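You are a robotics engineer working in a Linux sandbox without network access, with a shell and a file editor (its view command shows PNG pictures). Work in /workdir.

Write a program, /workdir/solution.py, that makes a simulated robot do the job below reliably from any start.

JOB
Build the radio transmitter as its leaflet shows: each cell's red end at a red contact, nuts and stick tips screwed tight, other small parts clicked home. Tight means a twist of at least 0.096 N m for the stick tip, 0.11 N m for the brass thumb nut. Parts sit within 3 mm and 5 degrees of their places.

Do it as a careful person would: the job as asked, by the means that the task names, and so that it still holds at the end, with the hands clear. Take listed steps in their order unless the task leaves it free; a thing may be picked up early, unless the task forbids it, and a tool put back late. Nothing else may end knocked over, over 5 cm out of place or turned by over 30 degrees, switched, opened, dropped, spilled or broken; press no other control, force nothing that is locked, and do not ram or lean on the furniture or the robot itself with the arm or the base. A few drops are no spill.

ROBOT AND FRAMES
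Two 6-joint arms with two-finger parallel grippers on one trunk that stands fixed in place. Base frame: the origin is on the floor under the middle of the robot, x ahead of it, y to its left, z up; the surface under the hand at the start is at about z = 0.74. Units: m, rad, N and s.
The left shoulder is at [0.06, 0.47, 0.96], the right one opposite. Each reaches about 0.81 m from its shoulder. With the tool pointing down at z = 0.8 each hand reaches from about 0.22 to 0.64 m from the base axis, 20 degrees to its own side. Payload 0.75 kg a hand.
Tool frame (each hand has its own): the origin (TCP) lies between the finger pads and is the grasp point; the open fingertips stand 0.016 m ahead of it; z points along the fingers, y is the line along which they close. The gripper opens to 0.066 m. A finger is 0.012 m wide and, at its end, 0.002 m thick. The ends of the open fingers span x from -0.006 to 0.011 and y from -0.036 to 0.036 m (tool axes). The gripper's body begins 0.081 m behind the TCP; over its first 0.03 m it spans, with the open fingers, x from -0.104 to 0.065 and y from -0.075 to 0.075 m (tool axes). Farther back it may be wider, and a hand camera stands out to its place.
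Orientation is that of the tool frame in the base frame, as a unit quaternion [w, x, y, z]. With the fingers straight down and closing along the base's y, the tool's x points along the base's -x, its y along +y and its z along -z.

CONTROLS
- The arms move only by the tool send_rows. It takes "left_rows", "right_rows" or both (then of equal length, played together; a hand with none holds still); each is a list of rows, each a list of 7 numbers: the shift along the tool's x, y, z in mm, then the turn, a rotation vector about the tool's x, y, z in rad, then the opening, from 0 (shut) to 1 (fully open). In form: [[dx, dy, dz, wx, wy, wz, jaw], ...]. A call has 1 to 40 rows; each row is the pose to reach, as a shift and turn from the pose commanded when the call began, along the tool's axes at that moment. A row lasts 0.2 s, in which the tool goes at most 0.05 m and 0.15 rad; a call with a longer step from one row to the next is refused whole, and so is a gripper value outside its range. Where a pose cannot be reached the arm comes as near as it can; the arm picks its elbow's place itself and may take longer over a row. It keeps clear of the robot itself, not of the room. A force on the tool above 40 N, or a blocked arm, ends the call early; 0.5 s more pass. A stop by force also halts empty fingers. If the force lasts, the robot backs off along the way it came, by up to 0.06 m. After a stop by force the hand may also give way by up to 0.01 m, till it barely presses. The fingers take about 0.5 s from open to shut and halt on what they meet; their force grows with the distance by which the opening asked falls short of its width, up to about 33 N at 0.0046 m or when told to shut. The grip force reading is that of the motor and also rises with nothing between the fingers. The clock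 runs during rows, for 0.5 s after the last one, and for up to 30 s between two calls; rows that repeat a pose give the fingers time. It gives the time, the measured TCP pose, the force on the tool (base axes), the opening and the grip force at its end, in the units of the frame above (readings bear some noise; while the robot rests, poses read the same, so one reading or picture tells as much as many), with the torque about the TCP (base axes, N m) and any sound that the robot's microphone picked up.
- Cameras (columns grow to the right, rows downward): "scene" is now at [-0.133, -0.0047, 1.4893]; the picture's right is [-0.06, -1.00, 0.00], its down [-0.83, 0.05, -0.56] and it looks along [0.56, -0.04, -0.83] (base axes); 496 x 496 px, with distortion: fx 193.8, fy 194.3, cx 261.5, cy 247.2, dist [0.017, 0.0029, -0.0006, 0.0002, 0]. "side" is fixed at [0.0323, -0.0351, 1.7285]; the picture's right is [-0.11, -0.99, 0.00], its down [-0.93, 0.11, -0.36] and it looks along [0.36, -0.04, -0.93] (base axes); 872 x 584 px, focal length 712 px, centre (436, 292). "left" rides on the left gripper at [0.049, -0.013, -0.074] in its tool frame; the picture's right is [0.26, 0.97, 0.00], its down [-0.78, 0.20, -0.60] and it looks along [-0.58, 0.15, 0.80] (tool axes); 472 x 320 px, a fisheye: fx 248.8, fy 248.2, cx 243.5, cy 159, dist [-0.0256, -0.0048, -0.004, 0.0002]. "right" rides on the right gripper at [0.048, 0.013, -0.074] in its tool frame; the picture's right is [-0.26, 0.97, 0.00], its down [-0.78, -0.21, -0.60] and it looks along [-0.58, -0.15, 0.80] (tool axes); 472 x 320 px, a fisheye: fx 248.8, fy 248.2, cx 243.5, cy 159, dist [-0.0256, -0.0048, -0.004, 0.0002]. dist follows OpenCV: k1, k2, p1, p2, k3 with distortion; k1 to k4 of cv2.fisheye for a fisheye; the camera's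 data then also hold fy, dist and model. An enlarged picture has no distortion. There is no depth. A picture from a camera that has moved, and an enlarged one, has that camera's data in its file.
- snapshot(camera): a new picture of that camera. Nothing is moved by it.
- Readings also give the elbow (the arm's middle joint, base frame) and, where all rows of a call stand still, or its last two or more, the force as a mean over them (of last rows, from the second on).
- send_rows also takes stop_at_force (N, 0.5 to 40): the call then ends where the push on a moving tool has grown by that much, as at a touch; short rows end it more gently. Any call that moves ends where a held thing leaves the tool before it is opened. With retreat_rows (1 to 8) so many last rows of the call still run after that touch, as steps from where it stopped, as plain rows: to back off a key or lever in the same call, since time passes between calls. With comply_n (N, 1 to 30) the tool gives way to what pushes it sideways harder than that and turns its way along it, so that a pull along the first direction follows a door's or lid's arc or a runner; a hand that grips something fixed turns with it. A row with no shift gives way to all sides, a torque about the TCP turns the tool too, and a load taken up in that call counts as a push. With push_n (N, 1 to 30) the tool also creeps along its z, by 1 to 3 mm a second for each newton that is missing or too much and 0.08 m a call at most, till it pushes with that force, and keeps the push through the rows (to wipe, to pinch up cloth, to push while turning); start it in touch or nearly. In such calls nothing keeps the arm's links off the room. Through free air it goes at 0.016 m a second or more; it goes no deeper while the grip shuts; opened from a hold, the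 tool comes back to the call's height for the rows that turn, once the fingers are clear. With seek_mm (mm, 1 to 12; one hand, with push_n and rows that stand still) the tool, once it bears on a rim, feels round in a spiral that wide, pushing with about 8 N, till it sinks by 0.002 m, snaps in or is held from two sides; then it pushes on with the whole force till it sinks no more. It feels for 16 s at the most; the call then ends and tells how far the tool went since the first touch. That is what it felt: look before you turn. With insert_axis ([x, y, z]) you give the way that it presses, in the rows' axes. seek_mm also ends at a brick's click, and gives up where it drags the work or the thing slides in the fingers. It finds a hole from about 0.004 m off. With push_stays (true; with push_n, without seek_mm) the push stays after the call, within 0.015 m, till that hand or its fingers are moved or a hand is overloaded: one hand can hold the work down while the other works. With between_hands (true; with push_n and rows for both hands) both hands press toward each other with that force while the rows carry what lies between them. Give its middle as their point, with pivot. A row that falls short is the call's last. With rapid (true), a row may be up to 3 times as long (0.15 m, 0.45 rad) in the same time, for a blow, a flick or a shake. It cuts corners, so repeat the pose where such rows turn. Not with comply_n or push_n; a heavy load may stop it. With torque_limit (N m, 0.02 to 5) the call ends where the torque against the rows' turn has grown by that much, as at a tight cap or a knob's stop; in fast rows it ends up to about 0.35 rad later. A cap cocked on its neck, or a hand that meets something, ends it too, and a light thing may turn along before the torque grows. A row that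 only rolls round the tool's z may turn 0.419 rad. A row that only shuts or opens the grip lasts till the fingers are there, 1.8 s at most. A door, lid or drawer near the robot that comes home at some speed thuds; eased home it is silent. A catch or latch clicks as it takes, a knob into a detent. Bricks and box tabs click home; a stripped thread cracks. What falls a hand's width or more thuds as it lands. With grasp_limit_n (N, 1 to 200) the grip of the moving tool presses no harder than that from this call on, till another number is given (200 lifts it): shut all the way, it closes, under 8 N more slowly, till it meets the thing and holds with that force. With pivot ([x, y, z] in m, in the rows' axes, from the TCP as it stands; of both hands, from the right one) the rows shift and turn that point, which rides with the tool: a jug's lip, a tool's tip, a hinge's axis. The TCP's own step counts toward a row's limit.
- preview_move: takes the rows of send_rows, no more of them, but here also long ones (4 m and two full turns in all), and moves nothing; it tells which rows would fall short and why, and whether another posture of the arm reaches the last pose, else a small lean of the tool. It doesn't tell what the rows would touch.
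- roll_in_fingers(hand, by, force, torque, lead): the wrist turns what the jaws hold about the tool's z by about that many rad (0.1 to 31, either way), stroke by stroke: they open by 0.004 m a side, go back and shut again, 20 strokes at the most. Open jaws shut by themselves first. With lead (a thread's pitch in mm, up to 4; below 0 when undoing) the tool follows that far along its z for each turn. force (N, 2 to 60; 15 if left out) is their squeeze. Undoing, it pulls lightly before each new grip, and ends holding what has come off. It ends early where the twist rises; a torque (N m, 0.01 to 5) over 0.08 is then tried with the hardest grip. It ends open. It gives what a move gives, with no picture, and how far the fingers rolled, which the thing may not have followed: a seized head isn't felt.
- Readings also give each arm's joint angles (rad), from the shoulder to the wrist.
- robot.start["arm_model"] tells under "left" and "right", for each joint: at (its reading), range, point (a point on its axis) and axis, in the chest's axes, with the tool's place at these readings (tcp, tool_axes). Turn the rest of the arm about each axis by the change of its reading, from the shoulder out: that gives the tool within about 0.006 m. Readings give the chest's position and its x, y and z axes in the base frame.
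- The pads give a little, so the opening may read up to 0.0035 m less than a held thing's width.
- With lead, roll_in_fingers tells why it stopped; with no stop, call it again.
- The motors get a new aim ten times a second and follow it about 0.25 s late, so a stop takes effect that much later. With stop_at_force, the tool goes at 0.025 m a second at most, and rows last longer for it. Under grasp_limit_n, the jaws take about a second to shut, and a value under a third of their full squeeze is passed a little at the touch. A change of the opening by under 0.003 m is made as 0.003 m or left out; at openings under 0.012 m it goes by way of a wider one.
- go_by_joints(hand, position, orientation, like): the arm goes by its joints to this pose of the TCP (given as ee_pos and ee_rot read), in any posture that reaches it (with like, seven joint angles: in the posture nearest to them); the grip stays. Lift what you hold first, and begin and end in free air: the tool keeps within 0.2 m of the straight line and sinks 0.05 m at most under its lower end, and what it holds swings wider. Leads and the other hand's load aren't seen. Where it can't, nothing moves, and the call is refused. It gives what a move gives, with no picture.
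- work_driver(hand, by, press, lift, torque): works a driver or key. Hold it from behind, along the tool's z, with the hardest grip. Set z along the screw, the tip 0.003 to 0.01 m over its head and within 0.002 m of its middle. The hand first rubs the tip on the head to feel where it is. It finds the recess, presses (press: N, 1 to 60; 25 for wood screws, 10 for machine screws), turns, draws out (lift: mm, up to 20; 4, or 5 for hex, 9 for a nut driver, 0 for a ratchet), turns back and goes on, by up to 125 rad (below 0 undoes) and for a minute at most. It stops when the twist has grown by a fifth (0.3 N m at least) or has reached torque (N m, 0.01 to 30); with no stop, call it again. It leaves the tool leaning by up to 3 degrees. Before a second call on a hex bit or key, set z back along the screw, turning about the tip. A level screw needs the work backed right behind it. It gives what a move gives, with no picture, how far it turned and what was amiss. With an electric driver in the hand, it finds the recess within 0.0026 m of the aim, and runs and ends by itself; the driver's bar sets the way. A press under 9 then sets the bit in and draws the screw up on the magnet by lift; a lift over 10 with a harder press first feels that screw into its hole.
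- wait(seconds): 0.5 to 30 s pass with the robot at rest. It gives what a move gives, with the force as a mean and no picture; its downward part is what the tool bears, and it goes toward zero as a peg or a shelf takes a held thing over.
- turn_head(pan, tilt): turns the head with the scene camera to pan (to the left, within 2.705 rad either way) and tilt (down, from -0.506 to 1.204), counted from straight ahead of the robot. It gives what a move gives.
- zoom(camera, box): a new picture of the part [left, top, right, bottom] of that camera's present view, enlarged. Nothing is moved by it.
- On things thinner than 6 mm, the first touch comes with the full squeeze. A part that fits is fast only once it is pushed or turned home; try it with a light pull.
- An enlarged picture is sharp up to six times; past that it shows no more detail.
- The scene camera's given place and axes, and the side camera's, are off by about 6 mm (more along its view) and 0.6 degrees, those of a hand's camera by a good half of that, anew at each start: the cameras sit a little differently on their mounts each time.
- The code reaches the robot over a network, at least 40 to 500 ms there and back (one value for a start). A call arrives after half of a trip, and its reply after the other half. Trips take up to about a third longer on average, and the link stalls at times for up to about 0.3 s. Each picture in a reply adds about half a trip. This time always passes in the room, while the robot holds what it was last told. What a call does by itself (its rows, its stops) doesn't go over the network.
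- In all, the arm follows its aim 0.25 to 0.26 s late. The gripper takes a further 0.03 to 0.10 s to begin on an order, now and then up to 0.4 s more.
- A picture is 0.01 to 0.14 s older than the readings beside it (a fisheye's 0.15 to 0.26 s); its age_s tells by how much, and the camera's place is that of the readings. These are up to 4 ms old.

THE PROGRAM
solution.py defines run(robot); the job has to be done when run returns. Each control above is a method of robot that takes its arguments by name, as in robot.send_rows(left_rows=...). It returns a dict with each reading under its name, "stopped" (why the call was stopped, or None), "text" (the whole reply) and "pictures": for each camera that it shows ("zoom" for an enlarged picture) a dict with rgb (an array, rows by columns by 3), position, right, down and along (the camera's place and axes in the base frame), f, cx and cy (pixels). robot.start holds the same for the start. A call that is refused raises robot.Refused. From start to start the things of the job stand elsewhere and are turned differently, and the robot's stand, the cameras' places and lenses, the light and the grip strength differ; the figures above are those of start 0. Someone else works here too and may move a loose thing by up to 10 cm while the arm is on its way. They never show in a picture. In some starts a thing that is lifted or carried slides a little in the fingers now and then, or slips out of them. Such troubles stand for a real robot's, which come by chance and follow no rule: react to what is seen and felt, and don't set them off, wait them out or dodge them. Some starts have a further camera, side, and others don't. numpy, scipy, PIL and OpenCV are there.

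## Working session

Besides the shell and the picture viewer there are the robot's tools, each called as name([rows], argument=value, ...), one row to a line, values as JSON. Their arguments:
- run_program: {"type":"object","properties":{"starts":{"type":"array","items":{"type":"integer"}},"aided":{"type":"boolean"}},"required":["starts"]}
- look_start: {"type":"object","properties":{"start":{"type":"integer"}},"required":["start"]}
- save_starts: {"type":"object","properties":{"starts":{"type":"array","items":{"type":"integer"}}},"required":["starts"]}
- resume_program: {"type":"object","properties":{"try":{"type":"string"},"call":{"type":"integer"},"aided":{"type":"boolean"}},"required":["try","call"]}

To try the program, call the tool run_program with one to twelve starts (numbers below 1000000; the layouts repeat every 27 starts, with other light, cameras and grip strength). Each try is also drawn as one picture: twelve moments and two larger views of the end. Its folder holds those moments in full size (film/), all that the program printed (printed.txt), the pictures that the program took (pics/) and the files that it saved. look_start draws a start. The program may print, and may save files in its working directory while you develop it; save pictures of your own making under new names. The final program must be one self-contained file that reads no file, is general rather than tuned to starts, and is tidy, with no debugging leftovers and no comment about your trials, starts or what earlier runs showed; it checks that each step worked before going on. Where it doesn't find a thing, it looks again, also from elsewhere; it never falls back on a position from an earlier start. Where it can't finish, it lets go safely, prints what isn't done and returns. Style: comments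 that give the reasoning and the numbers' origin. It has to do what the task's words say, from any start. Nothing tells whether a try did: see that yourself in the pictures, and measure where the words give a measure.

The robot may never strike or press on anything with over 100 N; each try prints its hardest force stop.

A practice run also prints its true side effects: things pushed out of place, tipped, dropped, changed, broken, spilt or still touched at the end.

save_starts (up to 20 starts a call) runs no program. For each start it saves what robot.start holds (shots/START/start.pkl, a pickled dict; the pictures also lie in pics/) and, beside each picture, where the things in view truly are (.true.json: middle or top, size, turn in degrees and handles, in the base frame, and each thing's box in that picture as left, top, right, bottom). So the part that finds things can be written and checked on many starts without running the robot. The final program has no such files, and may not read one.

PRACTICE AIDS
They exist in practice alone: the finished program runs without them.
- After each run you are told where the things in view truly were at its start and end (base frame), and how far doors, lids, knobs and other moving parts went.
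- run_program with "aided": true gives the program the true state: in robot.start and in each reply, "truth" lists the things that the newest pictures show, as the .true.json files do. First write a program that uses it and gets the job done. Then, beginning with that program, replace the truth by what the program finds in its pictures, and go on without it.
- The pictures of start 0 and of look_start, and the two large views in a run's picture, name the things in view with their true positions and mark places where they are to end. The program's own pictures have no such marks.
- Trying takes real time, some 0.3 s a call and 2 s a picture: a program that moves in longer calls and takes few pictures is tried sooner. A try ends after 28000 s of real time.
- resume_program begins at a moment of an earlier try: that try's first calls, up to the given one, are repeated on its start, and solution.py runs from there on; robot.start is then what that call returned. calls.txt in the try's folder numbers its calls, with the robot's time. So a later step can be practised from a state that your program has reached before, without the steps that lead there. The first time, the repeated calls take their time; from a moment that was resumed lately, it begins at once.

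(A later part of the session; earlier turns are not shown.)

View /workdir/runs/061_start522/film.png

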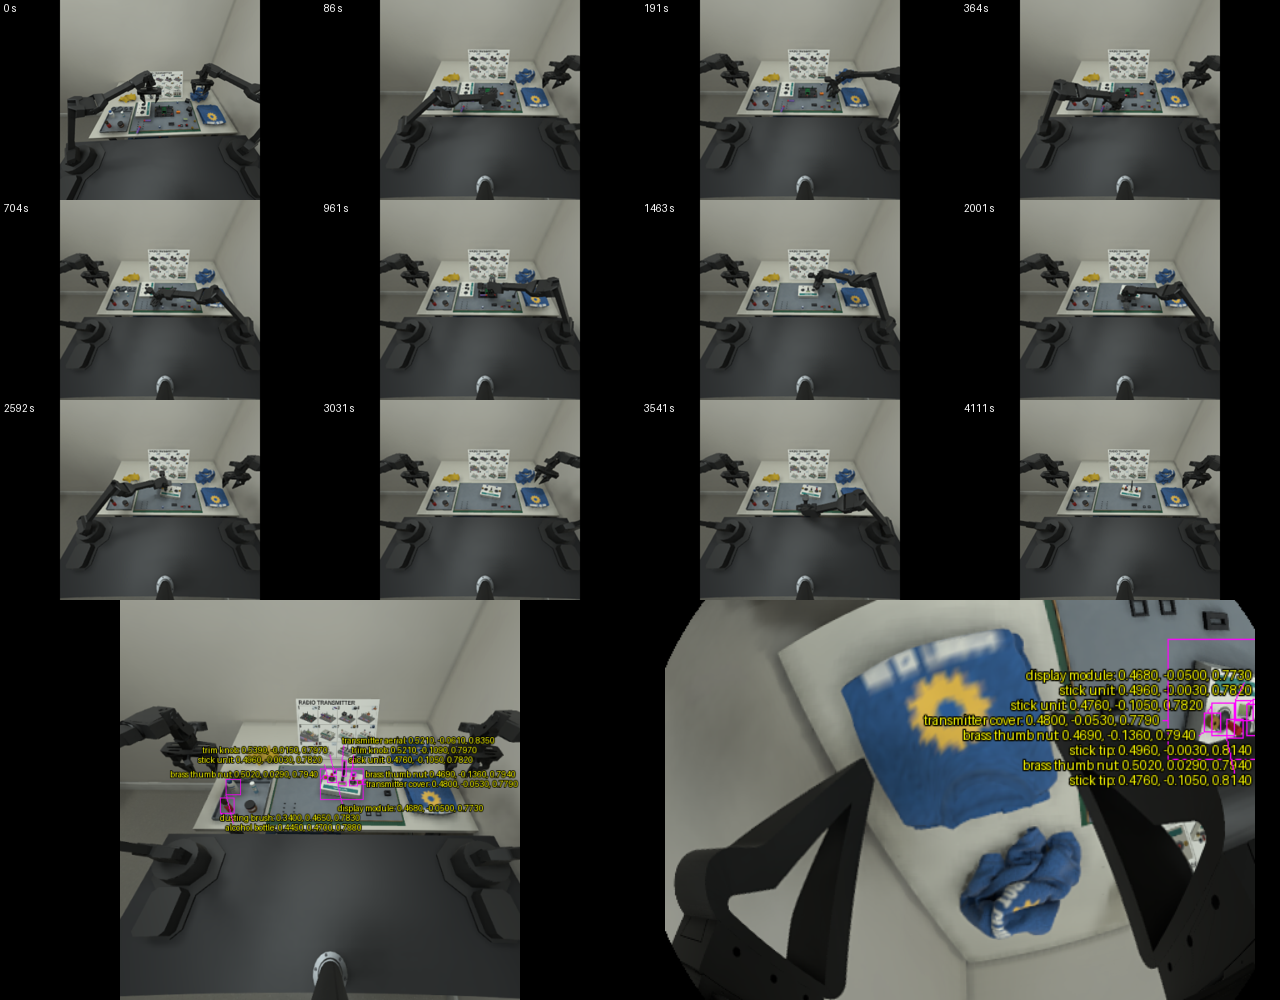

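run_program(starts=[529,530,531,532,533,536,538])

```text
start 529: the program ran to its end; ended at 3940 s after 2390 calls; force stops 0; side effects: none; picture: runs/062_start529/film.png
truly, at the start (base frame, m): stick unit middle [0.594, -0.152, 0.776], turned -118.0 degrees; stick unit middle [0.551, -0.259, 0.776], turned -103.0 degrees; transmitter cover middle [0.51, 0.185, 0.773], turned 0.0 degrees; lithium cell middle [0.33, 0.268, 0.757], turned 170.0 degrees; stick tip middle [0.295, -0.111, 0.755], turned -138.0 degrees; trim knob middle [0.365, -0.199, 0.756], turned -178.0 degrees; brass thumb nut middle [0.276, -0.301, 0.748], turned 153.0 degrees; lithium cell middle [0.362, 0.12, 0.757], turned 60.0 degrees; stick tip middle [0.298, -0.142, 0.755], turned -22.0 degrees; trim knob middle [0.468, -0.263, 0.756], turned 128.0 degrees; brass thumb nut middle [0.431, -0.213, 0.754], turned 145.0 degrees; display module middle [0.587, -0.022, 0.757], turned -14.0 degrees; radio module middle [0.347, -0.299, 0.76], turned -169.0 degrees; transmitter aerial middle [0.435, -0.275, 0.794], turned -90.0 degrees; folded club t-shirt middle [0.43, -0.468, 0.771], turned -89.0 degrees; folded club t-shirt middle [0.438, -0.463, 0.75], turned -91.0 degrees
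truly, at the end (base frame, m): stick unit middle [0.48, -0.084, 0.782], turned -93.0 degrees; stick unit middle [0.484, 0.02, 0.782], turned 177.0 degrees; transmitter cover middle [0.476, -0.031, 0.779], turned -92.0 degrees; lithium cell middle [0.43, -0.071, 0.766], turned -92.0 degrees; stick tip middle [0.48, -0.084, 0.814], turned 173.0 degrees; trim knob middle [0.525, -0.081, 0.797], turned 57.0 degrees; brass thumb nut middle [0.485, 0.052, 0.794], turned -11.0 degrees; lithium cell middle [0.434, 0.011, 0.766], turned -92.0 degrees; stick tip middle [0.484, 0.02, 0.814], turned 153.0 degrees; trim knob middle [0.529, 0.015, 0.797], turned 21.0 degrees; brass thumb nut middle [0.479, -0.115, 0.794], turned -135.0 degrees; display module middle [0.464, -0.031, 0.773], turned 88.0 degrees; radio module middle [0.518, -0.033, 0.776], turned -92.0 degrees; transmitter aerial middle [0.518, -0.033, 0.835], turned -20.0 degrees; dusting brush middle [0.34, 0.465, 0.783], turned -90.0 degrees; flux jar middle [0.345, 0.365, 0.765], turned -90.0 degrees
The transmitter is built.

start 530: the program ran to its end; ended at 3576 s after 2357 calls; force stops 0; side effects: none; picture: runs/062_start530/film.png
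truly, at the start (base frame, m): stick unit middle [0.551, -0.201, 0.776], turned 123.0 degrees; stick unit middle [0.595, -0.109, 0.776], turned -70.0 degrees; transmitter cover middle [0.51, 0.185, 0.773], turned 0.0 degrees; lithium cell middle [0.266, 0.282, 0.749], turned 28.0 degrees; stick tip middle [0.293, -0.106, 0.754], turned 122.0 degrees; trim knob middle [0.32, 0.036, 0.756], turned -158.0 degrees; brass thumb nut middle [0.294, -0.301, 0.754], turned -141.0 degrees; lithium cell middle [0.347, 0.138, 0.757], turned -5.0 degrees; stick tip middle [0.326, -0.243, 0.754], turned 47.0 degrees; trim knob middle [0.476, -0.167, 0.756], turned 86.0 degrees; brass thumb nut middle [0.396, -0.281, 0.754], turned 59.0 degrees; display module middle [0.507, -0.296, 0.757], turned -43.0 degrees; radio module middle [0.367, -0.154, 0.76], turned -169.0 degrees; transmitter aerial middle [0.435, -0.275, 0.794], turned -90.0 degrees; folded club t-shirt middle [0.43, -0.468, 0.771], turned -89.0 degrees; folded club t-shirt middle [0.438, -0.463, 0.75], turned -91.0 degrees
truly, at the end (base frame, m): stick unit middle [0.48, -0.082, 0.782], turned -97.0 degrees; stick unit middle [0.491, 0.022, 0.782], turned -7.0 degrees; transmitter cover middle [0.48, -0.03, 0.779], turned -96.0 degrees; lithium cell middle [0.431, -0.065, 0.766], turned -96.0 degrees; stick tip middle [0.491, 0.022, 0.814], turned 109.0 degrees; trim knob middle [0.525, -0.083, 0.797], turned 84.0 degrees; brass thumb nut middle [0.476, -0.114, 0.794], turned 47.0 degrees; lithium cell middle [0.441, 0.016, 0.766], turned -97.0 degrees; stick tip middle [0.48, -0.082, 0.814], turned -63.0 degrees; trim knob middle [0.536, 0.013, 0.797], turned 133.0 degrees; brass thumb nut middle [0.495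, 0.053, 0.794], turned -146.0 degrees; display module middle [0.468, -0.028, 0.773], turned -96.0 degrees; radio module middle [0.521, -0.034, 0.776], turned 83.0 degrees; transmitter aerial middle [0.521, -0.034, 0.835], turned 6.0 degrees; dusting brush middle [0.34, 0.465, 0.783], turned -90.0 degrees; alcohol bottle middle [0.445, 0.47, 0.788], turned -90.0 degrees
The transmitter is built.

start 531: the program ran to its end; ended at 3880 s after 2584 calls; force stops 0; side effects: none; picture: runs/062_start531/film.png
truly, at the start (base frame, m): stick unit middle [0.397, -0.173, 0.776], turned -88.0 degrees; stick unit middle [0.508, -0.277, 0.776], turned 66.0 degrees; transmitter cover middle [0.51, 0.185, 0.773], turned 0.0 degrees; lithium cell middle [0.293, 0.242, 0.757], turned -21.0 degrees; stick tip middle [0.32, -0.17, 0.758], turned -90.0 degrees; trim knob middle [0.587, -0.045, 0.756], turned 81.0 degrees; brass thumb nut middle [0.291, -0.316, 0.754], turned 92.0 degrees; lithium cell middle [0.345, 0.124, 0.757], turned 154.0 degrees; stick tip middle [0.296, -0.208, 0.755], turned -57.0 degrees; trim knob middle [0.303, -0.02, 0.756], turned -77.0 degrees; brass thumb nut middle [0.402, -0.251, 0.754], turned 81.0 degrees; display module middle [0.489, -0.142, 0.757], turned 173.0 degrees; radio module middle [0.328, -0.133, 0.76], turned -51.0 degrees; transmitter aerial middle [0.435, -0.275, 0.794], turned -90.0 degrees; folded club t-shirt middle [0.43, -0.468, 0.771], turned -89.0 degrees; folded club t-shirt middle [0.438, -0.463, 0.75], turned -91.0 degrees
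truly, at the end (base frame, m): stick unit middle [0.481, -0.062, 0.782], turned -177.0 degrees; stick unit middle [0.474, 0.042, 0.782], turned -87.0 degrees; transmitter cover middle [0.471, -0.01, 0.779], turned -86.0 degrees; lithium cell middle [0.431, -0.055, 0.766], turned -85.0 degrees; stick tip middle [0.481, -0.062, 0.814], turned -66.0 degrees; trim knob middle [0.526, -0.055, 0.797], turned 66.0 degrees; brass thumb nut middle [0.471, 0.074, 0.794], turned -99.0 degrees; lithium cell middle [0.425, 0.027, 0.766], turned -86.0 degrees; stick tip middle [0.474, 0.042, 0.814], turned 107.0 degrees; trim knob middle [0.519, 0.041, 0.797], turned -128.0 degrees; brass thumb nut middle [0.484, -0.094, 0.794], turned 144.0 degrees; display module middle [0.459, -0.011, 0.773], turned -86.0 degrees; radio module middle [0.513, -0.007, 0.776], turned 94.0 degrees; transmitter aerial middle [0.513, -0.007, 0.835], turned -9.0 degrees; dusting brush middle [0.34, 0.465, 0.783], turned -90.0 degrees; flux jar middle [0.345, 0.365, 0.765], turned -90.0 degrees
The transmitter is built.

start 532: the program ran to its end; ended at 3896 s after 2489 calls; force stops 0; side effects: none; picture: runs/062_start532/film.png
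truly, at the start (base frame, m): stick unit middle [0.58, -0.185, 0.776], turned -85.0 degrees; stick unit middle [0.433, -0.188, 0.776], turned -52.0 degrees; transmitter cover middle [0.51, 0.185, 0.773], turned 0.0 degrees; lithium cell middle [0.315, 0.195, 0.757], turned -90.0 degrees; stick tip middle [0.337, -0.124, 0.755], turned 137.0 degrees; trim knob middle [0.596, 0.047, 0.756], turned 96.0 degrees; brass thumb nut middle [0.314, -0.301, 0.754], turned 21.0 degrees; lithium cell middle [0.36, 0.195, 0.757], turned 90.0 degrees; stick tip middle [0.293, -0.202, 0.755], turned -14.0 degrees; trim knob middle [0.499, -0.288, 0.756], turned 96.0 degrees; brass thumb nut middle [0.373, -0.296, 0.754], turned 133.0 degrees; display module middle [0.289, 0.097, 0.757], turned 137.0 degrees; radio module middle [0.264, -0.152, 0.755], turned -152.0 degrees; transmitter aerial middle [0.435, -0.275, 0.794], turned -90.0 degrees; grey project board middle [0.455, -0.02, 0.75], turned -90.0 degrees; transmitter case middle [0.485, -0.02, 0.773], turned -90.0 degrees
truly, at the end (base frame, m): stick unit middle [0.478, -0.061, 0.782], turned -84.0 degrees; stick unit middle [0.466, 0.042, 0.782], turned -174.0 degrees; transmitter cover middle [0.466, -0.01, 0.779], turned -83.0 degrees; lithium cell middle [0.427, -0.056, 0.767], turned -83.0 degrees; stick tip middle [0.466, 0.042, 0.814], turned 82.0 degrees; trim knob middle [0.511, 0.044, 0.797], turned -128.0 degrees; brass thumb nut middle [0.482, -0.093, 0.794], turned -86.0 degrees; lithium cell middle [0.418, 0.026, 0.766], turned -84.0 degrees; stick tip middle [0.478, -0.061, 0.814], turned 110.0 degrees; trim knob middle [0.522, -0.052, 0.797], turned 50.0 degrees; brass thumb nut middle [0.463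, 0.074, 0.794], turned 166.0 degrees; display module middle [0.454, -0.011, 0.774], turned -83.0 degrees; radio module middle [0.508, -0.005, 0.776], turned -83.0 degrees; transmitter aerial middle [0.508, -0.005, 0.835], turned -1.0 degrees; dusting brush middle [0.34, 0.465, 0.783], turned -90.0 degrees; flux jar middle [0.345, 0.365, 0.765], turned -90.0 degrees
The transmitter is built.

start 533: the program ran to its end; ended at 3720 s after 2396 calls; force stops 0; side effects: none; picture: runs/062_start533/film.png
truly, at the start (base frame, m): stick unit middle [0.457, -0.177, 0.776], turned -160.0 degrees; stick unit middle [0.64, -0.274, 0.773], turned 91.0 degrees; transmitter cover middle [0.51, 0.185, 0.773], turned 0.0 degrees; lithium cell middle [0.315, 0.195, 0.757], turned -90.0 degrees; stick tip middle [0.335, -0.189, 0.755], turned 81.0 degrees; trim knob middle [0.316, -0.255, 0.756], turned -9.0 degrees; brass thumb nut middle [0.365, -0.282, 0.754], turned 115.0 degrees; lithium cell middle [0.341, 0.107, 0.757], turned 93.0 degrees; stick tip middle [0.264, -0.26, 0.746], turned 40.0 degrees; trim knob middle [0.275, -0.015, 0.751], turned -137.0 degrees; brass thumb nut middle [0.47, -0.258, 0.754], turned -108.0 degrees; display module middle [0.286, -0.106, 0.757], turned -120.0 degrees; radio module middle [0.527, -0.166, 0.76], turned 129.0 degrees; transmitter aerial middle [0.435, -0.275, 0.794], turned -90.0 degrees; grey project board middle [0.455, -0.02, 0.75], turned -90.0 degrees; transmitter case middle [0.485, -0.02, 0.773], turned -90.0 degrees
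truly, at the end (base frame, m): stick unit middle [0.473, -0.073, 0.782], turned -2.0 degrees; stick unit middle [0.475, 0.031, 0.782], turned 88.0 degrees; transmitter cover middle [0.468, -0.022, 0.779], turned -91.0 degrees; lithium cell middle [0.424, -0.061, 0.766], turned -91.0 degrees; stick tip middle [0.475, 0.031, 0.814], turned 15.0 degrees; trim knob middle [0.518, -0.07, 0.797], turned 159.0 degrees; brass thumb nut middle [0.473, -0.105, 0.794], turned -176.0 degrees; lithium cell middle [0.425, 0.021, 0.766], turned -92.0 degrees; stick tip middle [0.473, -0.073, 0.814], turned -35.0 degrees; trim knob middle [0.52, 0.026, 0.797], turned 2.0 degrees; brass thumb nut middle [0.476, 0.063, 0.794], turned -16.0 degrees; display module middle [0.456, -0.021, 0.773], turned 89.0 degrees; radio module middle [0.51, -0.022, 0.776], turned -91.0 degrees; transmitter aerial middle [0.51, -0.022, 0.835], turned -16.0 degrees; dusting brush middle [0.34, 0.465, 0.783], turned -90.0 degrees; alcohol bottle middle [0.445, 0.47, 0.788], turned -90.0 degrees
The transmitter is built.

start 536: the program ran to its end; ended at 4240 s after 2306 calls; force stops 0; side effects: none; picture: runs/062_start536/film.png
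truly, at the start (base frame, m): stick unit middle [0.541, -0.163, 0.776], turned 106.0 degrees; stick unit middle [0.534, -0.291, 0.776], turned 25.0 degrees; transmitter cover middle [0.51, 0.185, 0.773], turned 0.0 degrees; lithium cell middle [0.29, 0.153, 0.757], turned 111.0 degrees; stick tip middle [0.32, -0.17, 0.758], turned -90.0 degrees; trim knob middle [0.276, -0.028, 0.748], turned -85.0 degrees; brass thumb nut middle [0.32, -0.265, 0.754], turned -90.0 degrees; lithium cell middle [0.368, 0.116, 0.757], turned -26.0 degrees; stick tip middle [0.294, -0.194, 0.754], turned 117.0 degrees; trim knob middle [0.292, -0.062, 0.756], turned 78.0 degrees; brass thumb nut middle [0.364, -0.312, 0.754], turned -96.0 degrees; display module middle [0.421, -0.214, 0.757], turned 45.0 degrees; radio module middle [0.479, -0.154, 0.76], turned 71.0 degrees; transmitter aerial middle [0.435, -0.275, 0.794], turned -90.0 degrees; folded club t-shirt middle [0.43, -0.468, 0.771], turned -89.0 degrees; folded club t-shirt middle [0.438, -0.463, 0.75], turned -91.0 degrees
truly, at the end (base frame, m): stick unit middle [0.474, 0.037, 0.782], turned 3.0 degrees; stick unit middle [0.481, -0.067, 0.782], turned 3.0 degrees; transmitter cover middle [0.472, -0.015, 0.779], turned -86.0 degrees; lithium cell middle [0.431, -0.059, 0.766], turned -86.0 degrees; stick tip middle [0.481, -0.067, 0.814], turned 119.0 degrees; trim knob middle [0.526, -0.06, 0.797], turned 128.0 degrees; brass thumb nut middle [0.483, -0.099, 0.794], turned 34.0 degrees; lithium cell middle [0.425, 0.022, 0.766], turned -87.0 degrees; stick tip middle [0.474, 0.037, 0.814], turned -177.0 degrees; trim knob middle [0.519, 0.036, 0.797], turned 32.0 degrees; brass thumb nut middle [0.472, 0.069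, 0.794], turned -115.0 degrees; display module middle [0.46, -0.016, 0.773], turned -86.0 degrees; radio module middle [0.514, -0.013, 0.776], turned -86.0 degrees; transmitter aerial middle [0.514, -0.013, 0.835], turned -9.0 degrees; dusting brush middle [0.34, 0.465, 0.783], turned -90.0 degrees; alcohol bottle middle [0.445, 0.47, 0.788], turned -90.0 degrees
The transmitter is built.

start 538: the program ran to its end; ended at 4253 s after 2598 calls; force stops 0; side effects: none; picture: runs/062_start538/film.png
truly, at the start (base frame, m): stick unit middle [0.544, -0.155, 0.776], turned 178.0 degrees; stick unit middle [0.601, -0.249, 0.776], turned 174.0 degrees; transmitter cover middle [0.472, 0.181, 0.773], turned 4.0 degrees; lithium cell middle [0.315, 0.195, 0.757], turned -90.0 degrees; stick tip middle [0.276, -0.175, 0.746], turned -176.0 degrees; trim knob middle [0.287, 0.131, 0.756], turned 13.0 degrees; brass thumb nut middle [0.272, -0.249, 0.75], turned 89.0 degrees; lithium cell middle [0.332, 0.07, 0.757], turned -159.0 degrees; stick tip middle [0.32, -0.215, 0.758], turned -90.0 degrees; trim knob middle [0.498, -0.282, 0.756], turned 133.0 degrees; brass thumb nut middle [0.39, -0.27, 0.754], turned 141.0 degrees; display module middle [0.339, -0.268, 0.757], turned 151.0 degrees; radio module middle [0.599, -0.065, 0.76], turned 161.0 degrees; transmitter aerial middle [0.435, -0.275, 0.794], turned -90.0 degrees; grey project board middle [0.455, -0.02, 0.75], turned -90.0 degrees; transmitter case middle [0.485, -0.02, 0.773], turned -90.0 degrees
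truly, at the end (base frame, m): stick unit middle [0.475, -0.075, 0.782], turned -176.0 degrees; stick unit middle [0.466, 0.029, 0.782], turned 94.0 degrees; transmitter cover middle [0.465, -0.023, 0.779], turned -85.0 degrees; lithium cell middle [0.425, -0.068, 0.766], turned -85.0 degrees; stick tip middle [0.466, 0.029, 0.814], turned 75.0 degrees; trim knob middle [0.512, 0.028, 0.797], turned 134.0 degrees; brass thumb nut middle [0.464, 0.06, 0.794], turned 88.0 degrees; lithium cell middle [0.418, 0.013, 0.766], turned -85.0 degrees; stick tip middle [0.475, -0.075, 0.814], turned 32.0 degrees; trim knob middle [0.52, -0.067, 0.797], turned 90.0 degrees; brass thumb nut middle [0.478, -0.107, 0.794], turned 23.0 degrees; display module middle [0.453, -0.025, 0.774], turned -85.0 degrees; radio module middle [0.507, -0.02, 0.776], turned 95.0 degrees; transmitter aerial middle [0.507, -0.02, 0.835], turned -16.0 degrees; dusting brush middle [0.34, 0.465, 0.783], turned -90.0 degrees; flux jar middle [0.345, 0.365, 0.765], turned -90.0 degrees
The transmitter is built.
```

```bash
cd /workdir && ls runs/062_start538 && head -c 1500 runs/062_start538/calls.txt && echo ... && for d in runs/061_* runs/062_*; do echo "== $d: $(cat $d/printed.txt | tr '\n' '|')"; done; awk '{print $3}' runs/062_start538/calls.txt | sort | uniq -c | sort -rn | head; ls runs/062_start538/pics | wc -l; ls runs/062_start538/pics | tail -5
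```

```text
calls.txt
film
film.png
pics
printed.txt
solution.py
1 2.0 s go_by_joints
2 3.6 s go_by_joints
3 4.9 s turn_head
4 5.1 s snapshot
5 5.4 s zoom
6 5.9 s zoom
7 6.2 s zoom
8 6.5 s zoom
9 7.5 s zoom
10 8.6 s zoom
11 8.9 s zoom
12 9.2 s zoom
13 25.2 s send_rows
14 26.8 s send_rows
15 27.9 s send_rows
16 28.0 s zoom
17 32.3 s send_rows
18 34.6 s send_rows
19 35.8 s send_rows
20 36.0 s zoom
21 40.3 s send_rows
22 41.4 s send_rows
23 42.5 s send_rows
24 42.7 s zoom
25 47.1 s send_rows
26 51.3 s send_rows
27 52.4 s send_rows
28 53.5 s send_rows
29 53.7 s zoom
30 57.5 s send_rows
31 58.6 s send_rows
32 58.8 s zoom
33 60.4 s send_rows
34 65.1 s send_rows
35 66.8 s send_rows
36 67.9 s send_rows
37 69.0 s send_rows
38 69.2 s zoom
39 73.6 s send_rows
40 76.6 s send_rows
41 77.7 s send_rows
42 77.9 s zoom
43 80.0 s send_rows
44 83.7 s send_rows
45 87.4 s send_rows
46 91.1 s send_rows
47 93.4 s send_rows
48 94.9 s send_rows
49 96.0 s send_rows
50 96.2 s zoom
51 100.5 s send_rows
52 103.2 s send_rows
53 104.3 s send_rows
54 104.5 s zoom
55 108.8 s send_rows
56 111.9 s send_rows
57 113.0 s send_rows
58 113.2 s zoom
59 117.9 s send_rows
60 118.8 s go_by_joints
61 119.9 s send_rows
62 124.1 s send_rows
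63 125.2 s send_rows
64 125.4 s zoom
65 129.6 s send_rows
66 133.3 s send_rows
67 134.8 s send_rows
68 135.9 s send_rows
69 136.1 s zoom
70 137.7 s send_rows
71 142.7 s send_rows
72 144.0 s send_rows
73 145.1 s send_rows
74 145.3 s zoom
75 147.5 s send_rows
76 151.2 s send_rows
77 155.3 s send_rows
78 158.0 s send_rows
79 159.8 s send_rows
80 160.8 ...
== runs/061_start521: The transmitter is built.|
== runs/061_start522: The transmitter is built.|
== runs/061_start525: The transmitter is built.|
== runs/061_start526: The transmitter is built.|
== runs/061_start527: The transmitter is built.|
== runs/061_start528: The transmitter is built.|
== runs/062_start529: The transmitter is built.|
== runs/062_start530: The transmitter is built.|
== runs/062_start531: The transmitter is built.|
== runs/062_start532: The transmitter is built.|
== runs/062_start533: The transmitter is built.|
== runs/062_start536: The transmitter is built.|
== runs/062_start538: The transmitter is built.|
   2598 s
766
945_zoom.png
968_zoom.json
968_zoom.png
996_zoom.json
996_zoom.png
```

```bash
cd /workdir && sed -n 1,60p solution.py && grep -n "^class \|^def " solution.py | tail -60
```

```text
"""Builds the radio transmitter kit with two arms, in the order of its leaflet.

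The head camera finds the board, the case and the loose parts. Each hand camera first measures, on
the case, where its own arm truly is, and then measures each part before and after it is gripped.
A planner picks the hand and the grip, and sets a part down in between where it has to be turned
over or handed across. Parts are seated by feel, and every step is checked in a picture.
"""

import contextlib
import functools
import itertools
import re
from dataclasses import dataclass

import cv2
import numpy as np
from scipy.spatial.transform import Rotation


# ----------------------------------------------------------------------------------------------
# Rigid motions. Poses are 4 x 4 matrices, lengths are in mm and angles in rad throughout.
# ----------------------------------------------------------------------------------------------

DEG = np.pi / 180
EX, EY, EZ = np.eye(3)
IDENTITY = np.eye(4)


def unit(v):
    return np.asarray(v, float) / max(np.linalg.norm(v), 1e-12)


def rot(v):
    """Rotation matrix of a rotation vector."""
    return cv2.Rodrigues(np.asarray(v, float))[0]


def about_y(a):
    """The rotation matrix for an angle, or one for each of many."""
    c, s, R = np.cos(a), np.sin(a), np.zeros(np.shape(a) + (3, 3))
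    R[..., 0, 0], R[..., 0, 2], R[..., 2, 0], R[..., 2, 2], R[..., 1, 1] = c, s, -s, c, 1
    return R


def about_z(a):
    c, s, R = np.cos(a), np.sin(a), np.zeros(np.shape(a) + (3, 3))
    R[..., 0, 0], R[..., 0, 1], R[..., 1, 0], R[..., 1, 1], R[..., 2, 2] = c, -s, s, c, 1
    return R


def rotvec(R):
    return Rotation.from_matrix(R).as_rotvec()


def angle_between(a, b):
    return float(np.arccos(np.clip(unit(a) @ unit(b), -1, 1)))


def swing(a, b):
    """The smallest rotation that takes direction a to direction b."""
741:def colour_poses(kind, evidence, ground, near, guess=None, most=3):
784:def colour_spots(view, maps, backdrop, ground, kind):
804:def nearest_twin(T, like, symmetry):
813:def mismatch(T, U, symmetry):
820:class Shot:
832:def fit_in(shots, mesh, T, cov, play=0.0, seek=True):
836:def merit_of(kind, shots, ground, T):
841:def spill(kind, shot, T):
850:def ribbing(view, T, z):
858:def at_rest(kind, ground, T, eye):
868:def sharpened(kind, shots, ground, T):
888:def pose_from(kind, shots, ground, guess):
915:def linkage(q):
929:def forward(q):
937:def trunk_clearance(q):
949:def jacobian(q):
955:def wrist_of(T):
959:def inverse(T):
986:class Trouble(Exception):
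990:def orthonormal(R):
995:def camera_pose(picture):
1000:def view_of(picture, T):
1005:def weight_torques(q):
1014:def sag_and_friction(q):
1024:def lag(q, way):
1030:class Calibration:
1098:class Hand:
1289:def place_camera(view, mesh, cov, backdrop=None, seek=True):
1308:def skin(pieces, spacing, low=-np.inf, high=np.inf):
1326:def hand_shape(opening):
1334:class Terrain:
1368:def terrain_of(things):
1373:def remembered_terrain(things):
1377:def awkwardness(hand, tools):
1394:def twins(kind, round_count):
1401:class Grips:
1409:def grips_of(kind):
1427:def slewed(tools, slew):
1433:def slewed_width(width, slew):
1438:def holding_prices(hands, terrain, poses, grips, slew=0.0):
1458:def taking_prices(hands, terrain, kind, T):
1474:def free_spots(terrain, kind):
1489:class Plan:
1562:def widest_stroke(hand, terrain, kind, T, G, width):
1572:def case_price(hands, room, case, loose):
1589:def pokes():
1597:def poke_prices(hands, terrain, spot):
1607:def hardship(hands, terrain, kind, T):
1623:class Part:
1633:class Bench:
1898:def fingers_at(opening):
1902:def fingers(opening):
1906:def match_from_above(view, mesh, turn=12):
1929:class Hold:
1957:def centred(kind, G, width):
1967:def roomy_opening(terrain, tools, width):
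1974:def spans(hand, kind, width):
1979:class Fitter(Bench):
2313:class Job(Fitter):
2533:def run(robot):
```

```bash
cd /workdir && sed -n 1925,2312p solution.py
```

```text
# Handling one part: take it, set it down, seat it, press it, screw it on, and check it.
# ----------------------------------------------------------------------------------------------

@dataclass
class Hold:
    """A part in a hand; G is the tool's pose in the part's frame, origin the tool's pose when it gripped."""
    hand: Hand
    kind: Kind
    G: np.ndarray
    width: float
    origin: np.ndarray

    @property
    def T(self):
        return self.hand.T @ inv(self.G)

    @property
    def mesh(self):
        """The part's shape between the pads, which may have flattened it."""
        flattened, closing = np.clip(1 - (self.hand.width + 1.1) / self.width, 0, self.kind.gives), self.G[:3, 1]
        return Mesh([piece.moved(pose(R=np.eye(3) - flattened * np.outer(closing, closing))) for piece in self.kind.pieces])

    @property
    def foot(self):
        """The point of the part that has to find its place, in the tool frame."""
        return apply(inv(self.G), self.kind.middle * (self.kind is CELL))

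    @property
    def corners(self):
        return apply(inv(self.G), skin(self.kind.pieces, 15))


def centred(kind, G, width):
    """The grip G as the closing pads leave it: square to the faces that they meet, with the part midway."""
    grips = grips_of(kind)
    candidates = (twins(kind, 72)[:, None] @ grips.G[grips.width == width]).reshape(-1, 4, 4)
    like = candidates[np.argmax(np.einsum('nij,ij->n', candidates[:, :3, :3], G[:3, :3]))]
    R = swing(G[:3, 1], like[:3, 1]) @ G[:3, :3]
    pad = apply(G, PAD)
    return pose(pad - R[:, 1] * (R[:, 1] @ (pad - like[:3, 3])) - R @ PAD, R)


def roomy_opening(terrain, tools, width):
    """The widest opening of the jaws that costs nothing more at these tool poses than a narrow one."""
    openings = [min(round(width + extra), round(JAW_OPEN)) for extra in (14, 9, 5)]
    prices = [terrain.crowding(np.array(tools), hand_shape(opening)).max() for opening in openings]
    return next(opening for opening, price in zip(openings, prices) if price <= prices[-1] + 0.15)


def spans(hand, kind, width):
    """Whether the jaws are as wide as they would be on this part; the pads give, so they read about 1.1 mm less."""
    return (1 - kind.gives) * width - 2.7 < hand.width + 1.1 < width + 2.7


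class Fitter(Bench):
    def __init__(self, robot):
        super().__init__(robot)
        self.hold = None

    # ---- taking and leaving ----

    def rise(self, hand):
        hand.move(self.raised(hand, hand.T, hand.T[2, 3] + 30), 0.25)

    def approach(self, hand, part, G, width):
        """Bring the open fingers round the part, after a last look from just above it."""
        kind, tool = part.kind, part.T @ G
        self.park(but=hand)
        slew = angle_between(G[:3, 1], centred(kind, G, width)[:3, 1])
        hand.set_jaws(roomy_opening(self.terrain(part), [tool], slewed_width(width, slew)))
        above = apply(part.T, kind.corners)[:, 2].max() - apply(tool, fingers(hand.opening).points)[:, 2].min()
        # Pads that lean come down along their own plane, or the lower one would land on the part.
        up = (EZ - tool[2, 1] * tool[:3, 1]) / (1 - tool[2, 1] ** 2)
        self.travel(hand, shifted(tool, min(above + 14, 45) * up))
        hand.rest(2)
        shot = self.shot(hand, part.middle, 2 * kind.radius + 25, part)
        fit = fit_in([shot], kind.mesh, part.T, spread([1.5, 1.5, 0.4], min(3, 60 / kind.radius)))
        merit = merit_of(kind, [shot], self.ground(), fit.T)
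        # Glare and shade may spoil either the colours or the edges, but not both.
        if fit.match < (0.3 if merit > 0.1 else 0.4 if merit > -0.4 else 0.6):
            raise Trouble(f'the {kind.name} has moved')
        part.T = nearest_twin(fit.T, part.T, kind.symmetry)
        if hand.settle(part.T @ G, PAD, 0.3, 1.0, up)[2] > 3.5:
            raise Trouble(f'the fingers are held up above the {kind.name}')

    @staticmethod
    def grip(hand, kind, width):
        hand.set_jaws(0, 3)
        if not spans(hand, kind, width):
            hand.rest(3)
        if not spans(hand, kind, width):
            raise Trouble(f'the grip on the {kind.name} is {hand.width:.0f} mm wide, not {width:.0f}')

    def take(self, hand, part, G, width):
        self.approach(hand, part, G, width)
        self.grip(hand, part.kind, width)
        self.hold = Hold(hand, part.kind, centred(part.kind, inv(part.T) @ hand.T, width), width, hand.T)
        self.loose.remove(part)
        self.rise(hand)
        self.look_at_hold()
        # A part that is jammed in the case lifts it, and is then put back.
        if part.kind is not COVER and (np.abs(apply(inv(self.case), part.middle)[:2]) < (66, 95)).all():
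            if self.case_as_seen(hand, [hand.look((part.middle + self.case[:3, 3]) / 2, 260)]) is None:
                raise Trouble(f'the case has come along with the {part.kind.name}')

    def look_at_hold(self):
        """Find how the part sits in the fingers now, and give the view."""
        hold = self.hold
        hand, kind = hold.hand, hold.kind
        hand.rest(2)
        if not spans(hand, kind, hold.width):
            raise Trouble(f'the {kind.name} has slipped')
        shot = self.shot(hand, apply(hold.T, kind.middle), 2 * kind.radius + 20)
        # Between flat pads it can only slide along them and turn about the line on which they close.
        pads = pose(apply(hand.T, PAD), hand.T[:3, :3])
        still, slid = (fit_in([shot], hold.mesh, hold.T, spread([mm, 0.4, mm], [0.8, degrees, 0.8], pads, hold.T))
                       for mm, degrees in ((0.8, 2), (3.5, 9)))
        fit = slid if slid.match > still.match + 0.08 else still
        if fit.match < 0.25:
            raise Trouble(f'the {kind.name} does not show in the fingers as it should')
        hold.G = inv(nearest_twin(fit.T, hold.T, kind.symmetry)) @ hand.T
        return shot.view

    def let_go(self):
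        """Open and rise; the part counts as loose till it is found to be home."""
        hold = self.hold
        hand, part = hold.hand, Part(hold.kind, hold.T, hold.hand.clicks > 0)
        hand.relax()
        self.hold = None
        self.loose.append(part)
        hand.set_jaws(roomy_opening(self.terrain(part), [hand.T], hold.width), 4)
        self.rise(hand)
        return part

    def put(self, tool):
        """From above, set the held part down where the tool has this pose."""
        self.hold.hand.settle(tool, self.hold.foot, 0, 3)
        self.hold.hand.clicks = 0
        return self.let_go()

    # ---- sliding ----

    def shove(self, part):
        """With the shut fingers, push a part that no grip can get at 25 mm along, towards more room."""
        kind, others, options = part.kind, self.terrain(part), []
        outline, spots = apply(part.T, skin(kind.pieces, 3)), free_spots(others, kind)[0]
        middle = outline.mean(0)
        for way in about_z(np.arange(0, 360, 30) * DEG + self.rng.random()) @ EX:
            if way[0] < 0 and middle[0] + 25 * way[0] < BOARD_X[0] + 20:       # the table ends 38 mm beyond the board
                continue
            goal, ahead = shifted(part.T, 25 * way), np.vstack([outline + d * way for d in (8, 16, 25)])
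            price = (3 * (others.under(ahead) > ahead[:, 2] + 2).any() + 0.4 * hardship(self.hands, others, kind, goal)
                     + 0.04 * np.linalg.norm(spots - middle - 25 * way, axis=1).min())
            in_line = outline[np.abs((outline - middle) @ np.cross(EZ, way)) < 7]
            for gap_behind in (6, 14):
                reach = ((middle - in_line) @ way).max() + gap_behind
                start, step = middle - reach * way, (gap_behind + 25) * way
                start[2] = max(others.under(np.linspace(start, start + step), 4).max(), outline[:, 2].min()) + 3.5
                tools, prices = poke_prices(self.hands, self.terrain(), start)
                prices = (prices + poke_prices(self.hands, others, start + step)[1]) / 2
                side, k = np.unravel_index(prices.argmin(), prices.shape)
                if start[2] < outline[:, 2].max() - 3:
                    options.append((price + prices.min(), self.hands[side], tools[k], pokes()[1][k], step, goal))
        price, hand, tool, point, step, goal = min(options, key=lambda option: option[0], default=[np.inf] * 6)
        if np.isfinite(price):
            self.park(but=hand)
            hand.set_jaws(0, 3)
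            self.travel(hand, shifted(tool, 30 * EZ))
            hand.settle(tool, point, 0, 2)
            hand.move(shifted(tool, step), 0.1)
            hand.move(shifted(tool, 0.8 * step + 5 * EZ), 0.1)
            part.T = goal
            self.rise(hand)
        else:
            self.refute(part)

    def slide_case(self, goal):
        """Slide the empty case along the board to another pose."""
        grips = grips_of(EMPTY_CASE)
        prices = holding_prices(self.hands, self.terrain(), self.case[None], grips)[:, 0]
        if not np.isfinite(prices.min()):
            raise Trouble('there is no way to take hold of the case')
        side, k = np.unravel_index(prices.argmin(), prices.shape)
        hand, width = self.hands[side], grips.width[k]
        self.measure_case(hand)
        tool = self.case @ grips.G[k]
        hand.set_jaws(width + 8)
        self.travel(hand, shifted(tool, 30 * EZ))
        hand.settle(tool, PAD, 0.3, 1.0)
        self.grip(hand, EMPTY_CASE, width)
        tool = hand.T
        hand.move(goal @ inv(self.case) @ tool, 0.05, load=-2 * EZ)
        hand.relax()
        self.place_case(hand.T @ inv(tool) @ self.case)
        hand.set_jaws(width + 8, 4)
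        self.rise(hand)

    # ---- seating ----

    def case_as_seen(self, hand, views, doubt=spread([2.5, 2.5, 0.8], [0.25, 0.25, 1.5])):
        """The case's pose as this hand's camera has it from where it is; None if it isn't there."""
        covering = [(part.kind.mesh, part.T) for part in self.loose + [self.hold] if part] + [(fingers(hand.width), hand.T)]
        backdrops = [Drawing(view, [(BOARD, IDENTITY)] + covering) for view in views]
        fit = align(views, self.assembly(), self.case, doubt, backdrops)
        # In dim light its black-on-black edges don't show, so a poorer fit counts too if it bears out the known pose.
        agrees = np.abs(apply(fit.T, CASE.points) - apply(self.case, CASE.points)).max() < 4
        return fit.T if fit.match > (0.36 if agrees else 0.45) and fit.count > 120 else None

    def measure_case(self, hand):
        middle = apply(self.case, (0, 0, 15))
        self.go_to_view(hand, self.terrain(), middle, 60, (), 185, 10)
        case = self.case_as_seen(hand, [hand.look(middle, 240)])
        if case is None:
            raise Trouble('the case is not where it was')
        self.place_case(case)

    def seat(self, local):
        """From above, bring the held part into its place, given in the case's frame, and push it home."""
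        hold = self.hold
        hand, kind = hold.hand, hold.kind
        for tries in (1, 2, 3):
            views = [self.look_at_hold(), hand.look(apply(self.case, local[:3, 3] / 2), 260)]
            case = self.case_as_seen(hand, views)
            if case is not None:
                self.place_case(case)
            elif kind is COVER:         # it hides the case, which has been looked at just before
                case = self.case
            else:
                raise Trouble('the case is not where it was')
            tool, hand.clicks = case @ local @ hold.G, 0
            hand.settle(tool, hold.foot, kind.entry + 2.5, 0.6)
            if self.sink(hand, tool, hold.foot, kind.entry - 1.5):
                # Beyond about 20 N the part slides in the fingers.
                self.push(hand, tool, hold.foot, range(8, 21, 3) if kind.clicks else ())
                # With no click it has most likely caught on the rim, and would topple if it were let go.
                if hand.clicks > 0 or not kind.clicks or tries > 1:
                    return
            hand.move(shifted(hand.T, 16 * EZ), 0.25)
        raise Trouble(f'the {kind.name} does not go in')

    @staticmethod
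    def sink(hand, tool, point, rim):
        """Go down by feel till something bears. If a point of the tool is then still rim mm too high, feel round."""
        aim, tries = tool, 0
        for _ in range(50):
            height = (apply(hand.T, point) - apply(tool, point))[2]
            if height < -3 or hand.bears and height < rim:
                return True
            if hand.bears:
                tries += 1
                if tries > 16:
                    break
                aim = shifted(tool, about_z(1.1 * tries) @ EX * (0.6 + 0.1 * tries))
            hand.inch(aim, point, 0 if hand.bears else 1.5)
        return False

    @staticmethod
    def push(hand, tool, point, forces):
        """Press straight down, harder step by step, till a click is heard."""
        for force in forces:
            height = (apply(hand.T, point) - apply(tool, point))[2]
            if hand.clicks > 0 or height < -3:
                break
            hand.move(shifted(tool, (height - 0.5) * EZ), load=-force * EZ, hold=2)

    def press(self, part, seat):
        """Press a part that stands in its seat home with the shut fingers, on the middle of its top."""
        kind, home = part.kind, self.case @ seat
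        top = np.r_[part.middle[:2], apply(home, kind.corners)[:, 2].max()]
        proud = apply(part.T, kind.corners)[:, 2].max() - top[2]
        tools, prices = poke_prices(self.hands, self.terrain(part), top)
        if not np.isfinite(prices.min()):
            raise Trouble(f'there is no way to press the {kind.name}')
        side, k = np.unravel_index(prices.argmin(), prices.shape)
        hand, point = self.hands[side], pokes()[1][k]
        self.park(but=hand)
        hand.set_jaws(0, 3)
        self.travel(hand, shifted(tools[k], (proud + 20) * EZ))
        hand.rest(2)
        # This posture has its own small error, which the part's place as seen from here takes out.
        shot = self.shot(hand, part.middle, 2 * kind.radius + 25, part)
        fit = fit_in([shot], kind.mesh, part.T, spread([1.2, 1.2, 0.3], 0.3))
        tool = shifted(tools[k], (fit.T - part.T)[:3, 3] * (fit.match > 0.4))
        hand.clicks = 0
        hand.settle(tool, point, proud + 2.5, 0.7)
        self.sink(hand, tool, point, np.inf)
        self.push(hand, tool, point, range(8, 33, 4))
        part.fast = part.fast or hand.clicks > 0
        hand.relax()
        self.rise(hand)
        return hand

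    # ---- screwing ----

    def best_stroke(self, part):
        """The hand, the grip and the run of poses that screw a part on with the least ado."""
        grips, terrain, found = grips_of(part.kind), self.terrain(part), []
        for hand, k in itertools.product(self.hands, np.flatnonzero(grips.G[:, 2, 2] < -0.6)):
            poses, price = widest_stroke(hand, terrain, part.kind, pose(part.T[:3, 3]), grips.G[k], grips.width[k])
            if len(poses) > 2:
                found.append((price + 2 * grips.price[k] + 16 / (len(poses) - 1), hand, grips.G[k], poses))
        if not found:
            raise Trouble(f'there is no room to turn the {part.kind.name}')
        return min(found, key=lambda f: f[0])[1:]

    def follow_case(self, hand, part):
        """Look at the case past the fingers, which are round the part; gives how far it has turned clockwise."""
        before, place = self.case, part.T[:3, 3]
        case = self.case_as_seen(hand, [hand.look((place + before[:3, 3]) / 2, 260)],
                                 spread([1.2, 1.2, 0.6], [0.25, 0.25, 4], pose(place), before))
        if case is None:
            raise Trouble('the case is not where it was')
        self.place_case(case)
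        part.T = pose(apply(self.case @ inv(before), place), part.T[:3, :3])
        return -gap(before, self.case)[5]

    def stroke(self, hand, part, G, span, left, twists):
        """Turn the gripped part, which is left mm from its seat, through one stroke; True once it is tight.

        The twists that are felt are added to the list.
        """
        start, angle, along = part.T, 0.0, 0.0
        while angle < span - 0.01:
            # From the first touch the twist grows by 0.05 N m with each notch.
            notches = 1 if max(twists) > 0.07 else 2 if left - PITCH * angle / (2 * np.pi) < 0.9 else 4
            angles = np.minimum(angle + NOTCH * np.arange(1, notches + 1), span)
            # The push keeps the thread in touch and the case on the board.
            hand.follow([hand.model.joints(T) for T in start @ pose(R=about_z(-angles)) @ G], load=-4 * EZ)
            # Only the last joint runs freely enough to tell the twist; its own friction is 0.025 N m.
            twists.append((-hand.torque @ forward(hand.q)[:3, 2] - 0.025) / -G[2, 2])
            angle = angles[-1]
            # The case stands loose, and it takes 0.2 N m to turn it along.
            if twists[-1] > 0.07:
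                along += self.follow_case(hand, part)
            # A free thread reads 0.07 N m at most. On a tight one the pads stick and slip, so the readings jump.
            if np.sum(np.array(twists) > part.kind.twist + 0.025) >= 3 or along > 3 * DEG:
                return True
        return False

    def screw(self, part, seat):
        """Turn a part that stands on its thread, stroke by stroke, till it is tight; gives the hand that did it."""
        kind, width, twists = part.kind, part.kind.pinches[0][2], [0.0]
        hand, G, poses = self.best_stroke(part)
        left, span, part.T = part.T[2, 3] - seat[2, 3], (len(poses) - 1) * NOTCH, poses[0]
        self.approach(hand, part, G, width)
        opening = hand.opening
        while True:
            part.T = pose((*part.T[:2, 3], seat[2, 3] + max(left, 0)), poses[0, :3, :3])
            self.grip(hand, kind, width)
            part.fast = self.stroke(hand, part, G, span, left, twists)
            left -= PITCH * span / (2 * np.pi)
            hand.relax()
            hand.set_jaws(opening, 3)
            if part.fast or left < -2 * PITCH:
                break
            back = part.T @ pose(6 * EZ, about_z(np.arange(-span, 0.01, NOTCH))) @ G
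            hand.follow([hand.model.joints(T) for T in back], hold=3)
            self.follow_case(hand, part)
            hand.settle(part.T @ G, PAD, 0.3, 1.0)
        self.rise(hand)
        return hand

    # ---- checking ----

    def examine(self, part, hand, seat):
        """Sets the pose of a part at its seat from two sides, each time against the case; False if it isn't there."""
        kind, shots = part.kind, []
        for _ in range(2):
            self.go_to_view(hand, self.terrain(part), part.middle, min(kind.radius, 30), [s.view for s in shots],
                            165 + 0.4 * kind.radius)
            views = [hand.look(part.middle, 2 * kind.radius + 45), hand.look(apply(self.case, seat[:3, 3] / 2), 260)]
            case = self.case_as_seen(hand, views)
            if case is not None:
                if not shots:
                    self.place_case(case)
                views[0].T = self.case @ inv(case) @ views[0].T
            shots.append(Shot(views[0], Drawing(views[0], self.things(part) + [(fingers(hand.width), hand.T)])))
        fit = max((fit_in(shots, kind.mesh, T, spread([1, 1, 2.5], min(2, 60 / kind.radius)), 0.3)
                   for T in (part.T, nearest_twin(self.case @ seat, part.T, kind.symmetry))), key=lambda f: f.match)
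        if fit.match > 0.4:
            part.T = fit.T
        return fit.match > 0.4


# ----------------------------------------------------------------------------------------------
# The job.
# ----------------------------------------------------------------------------------------------
```

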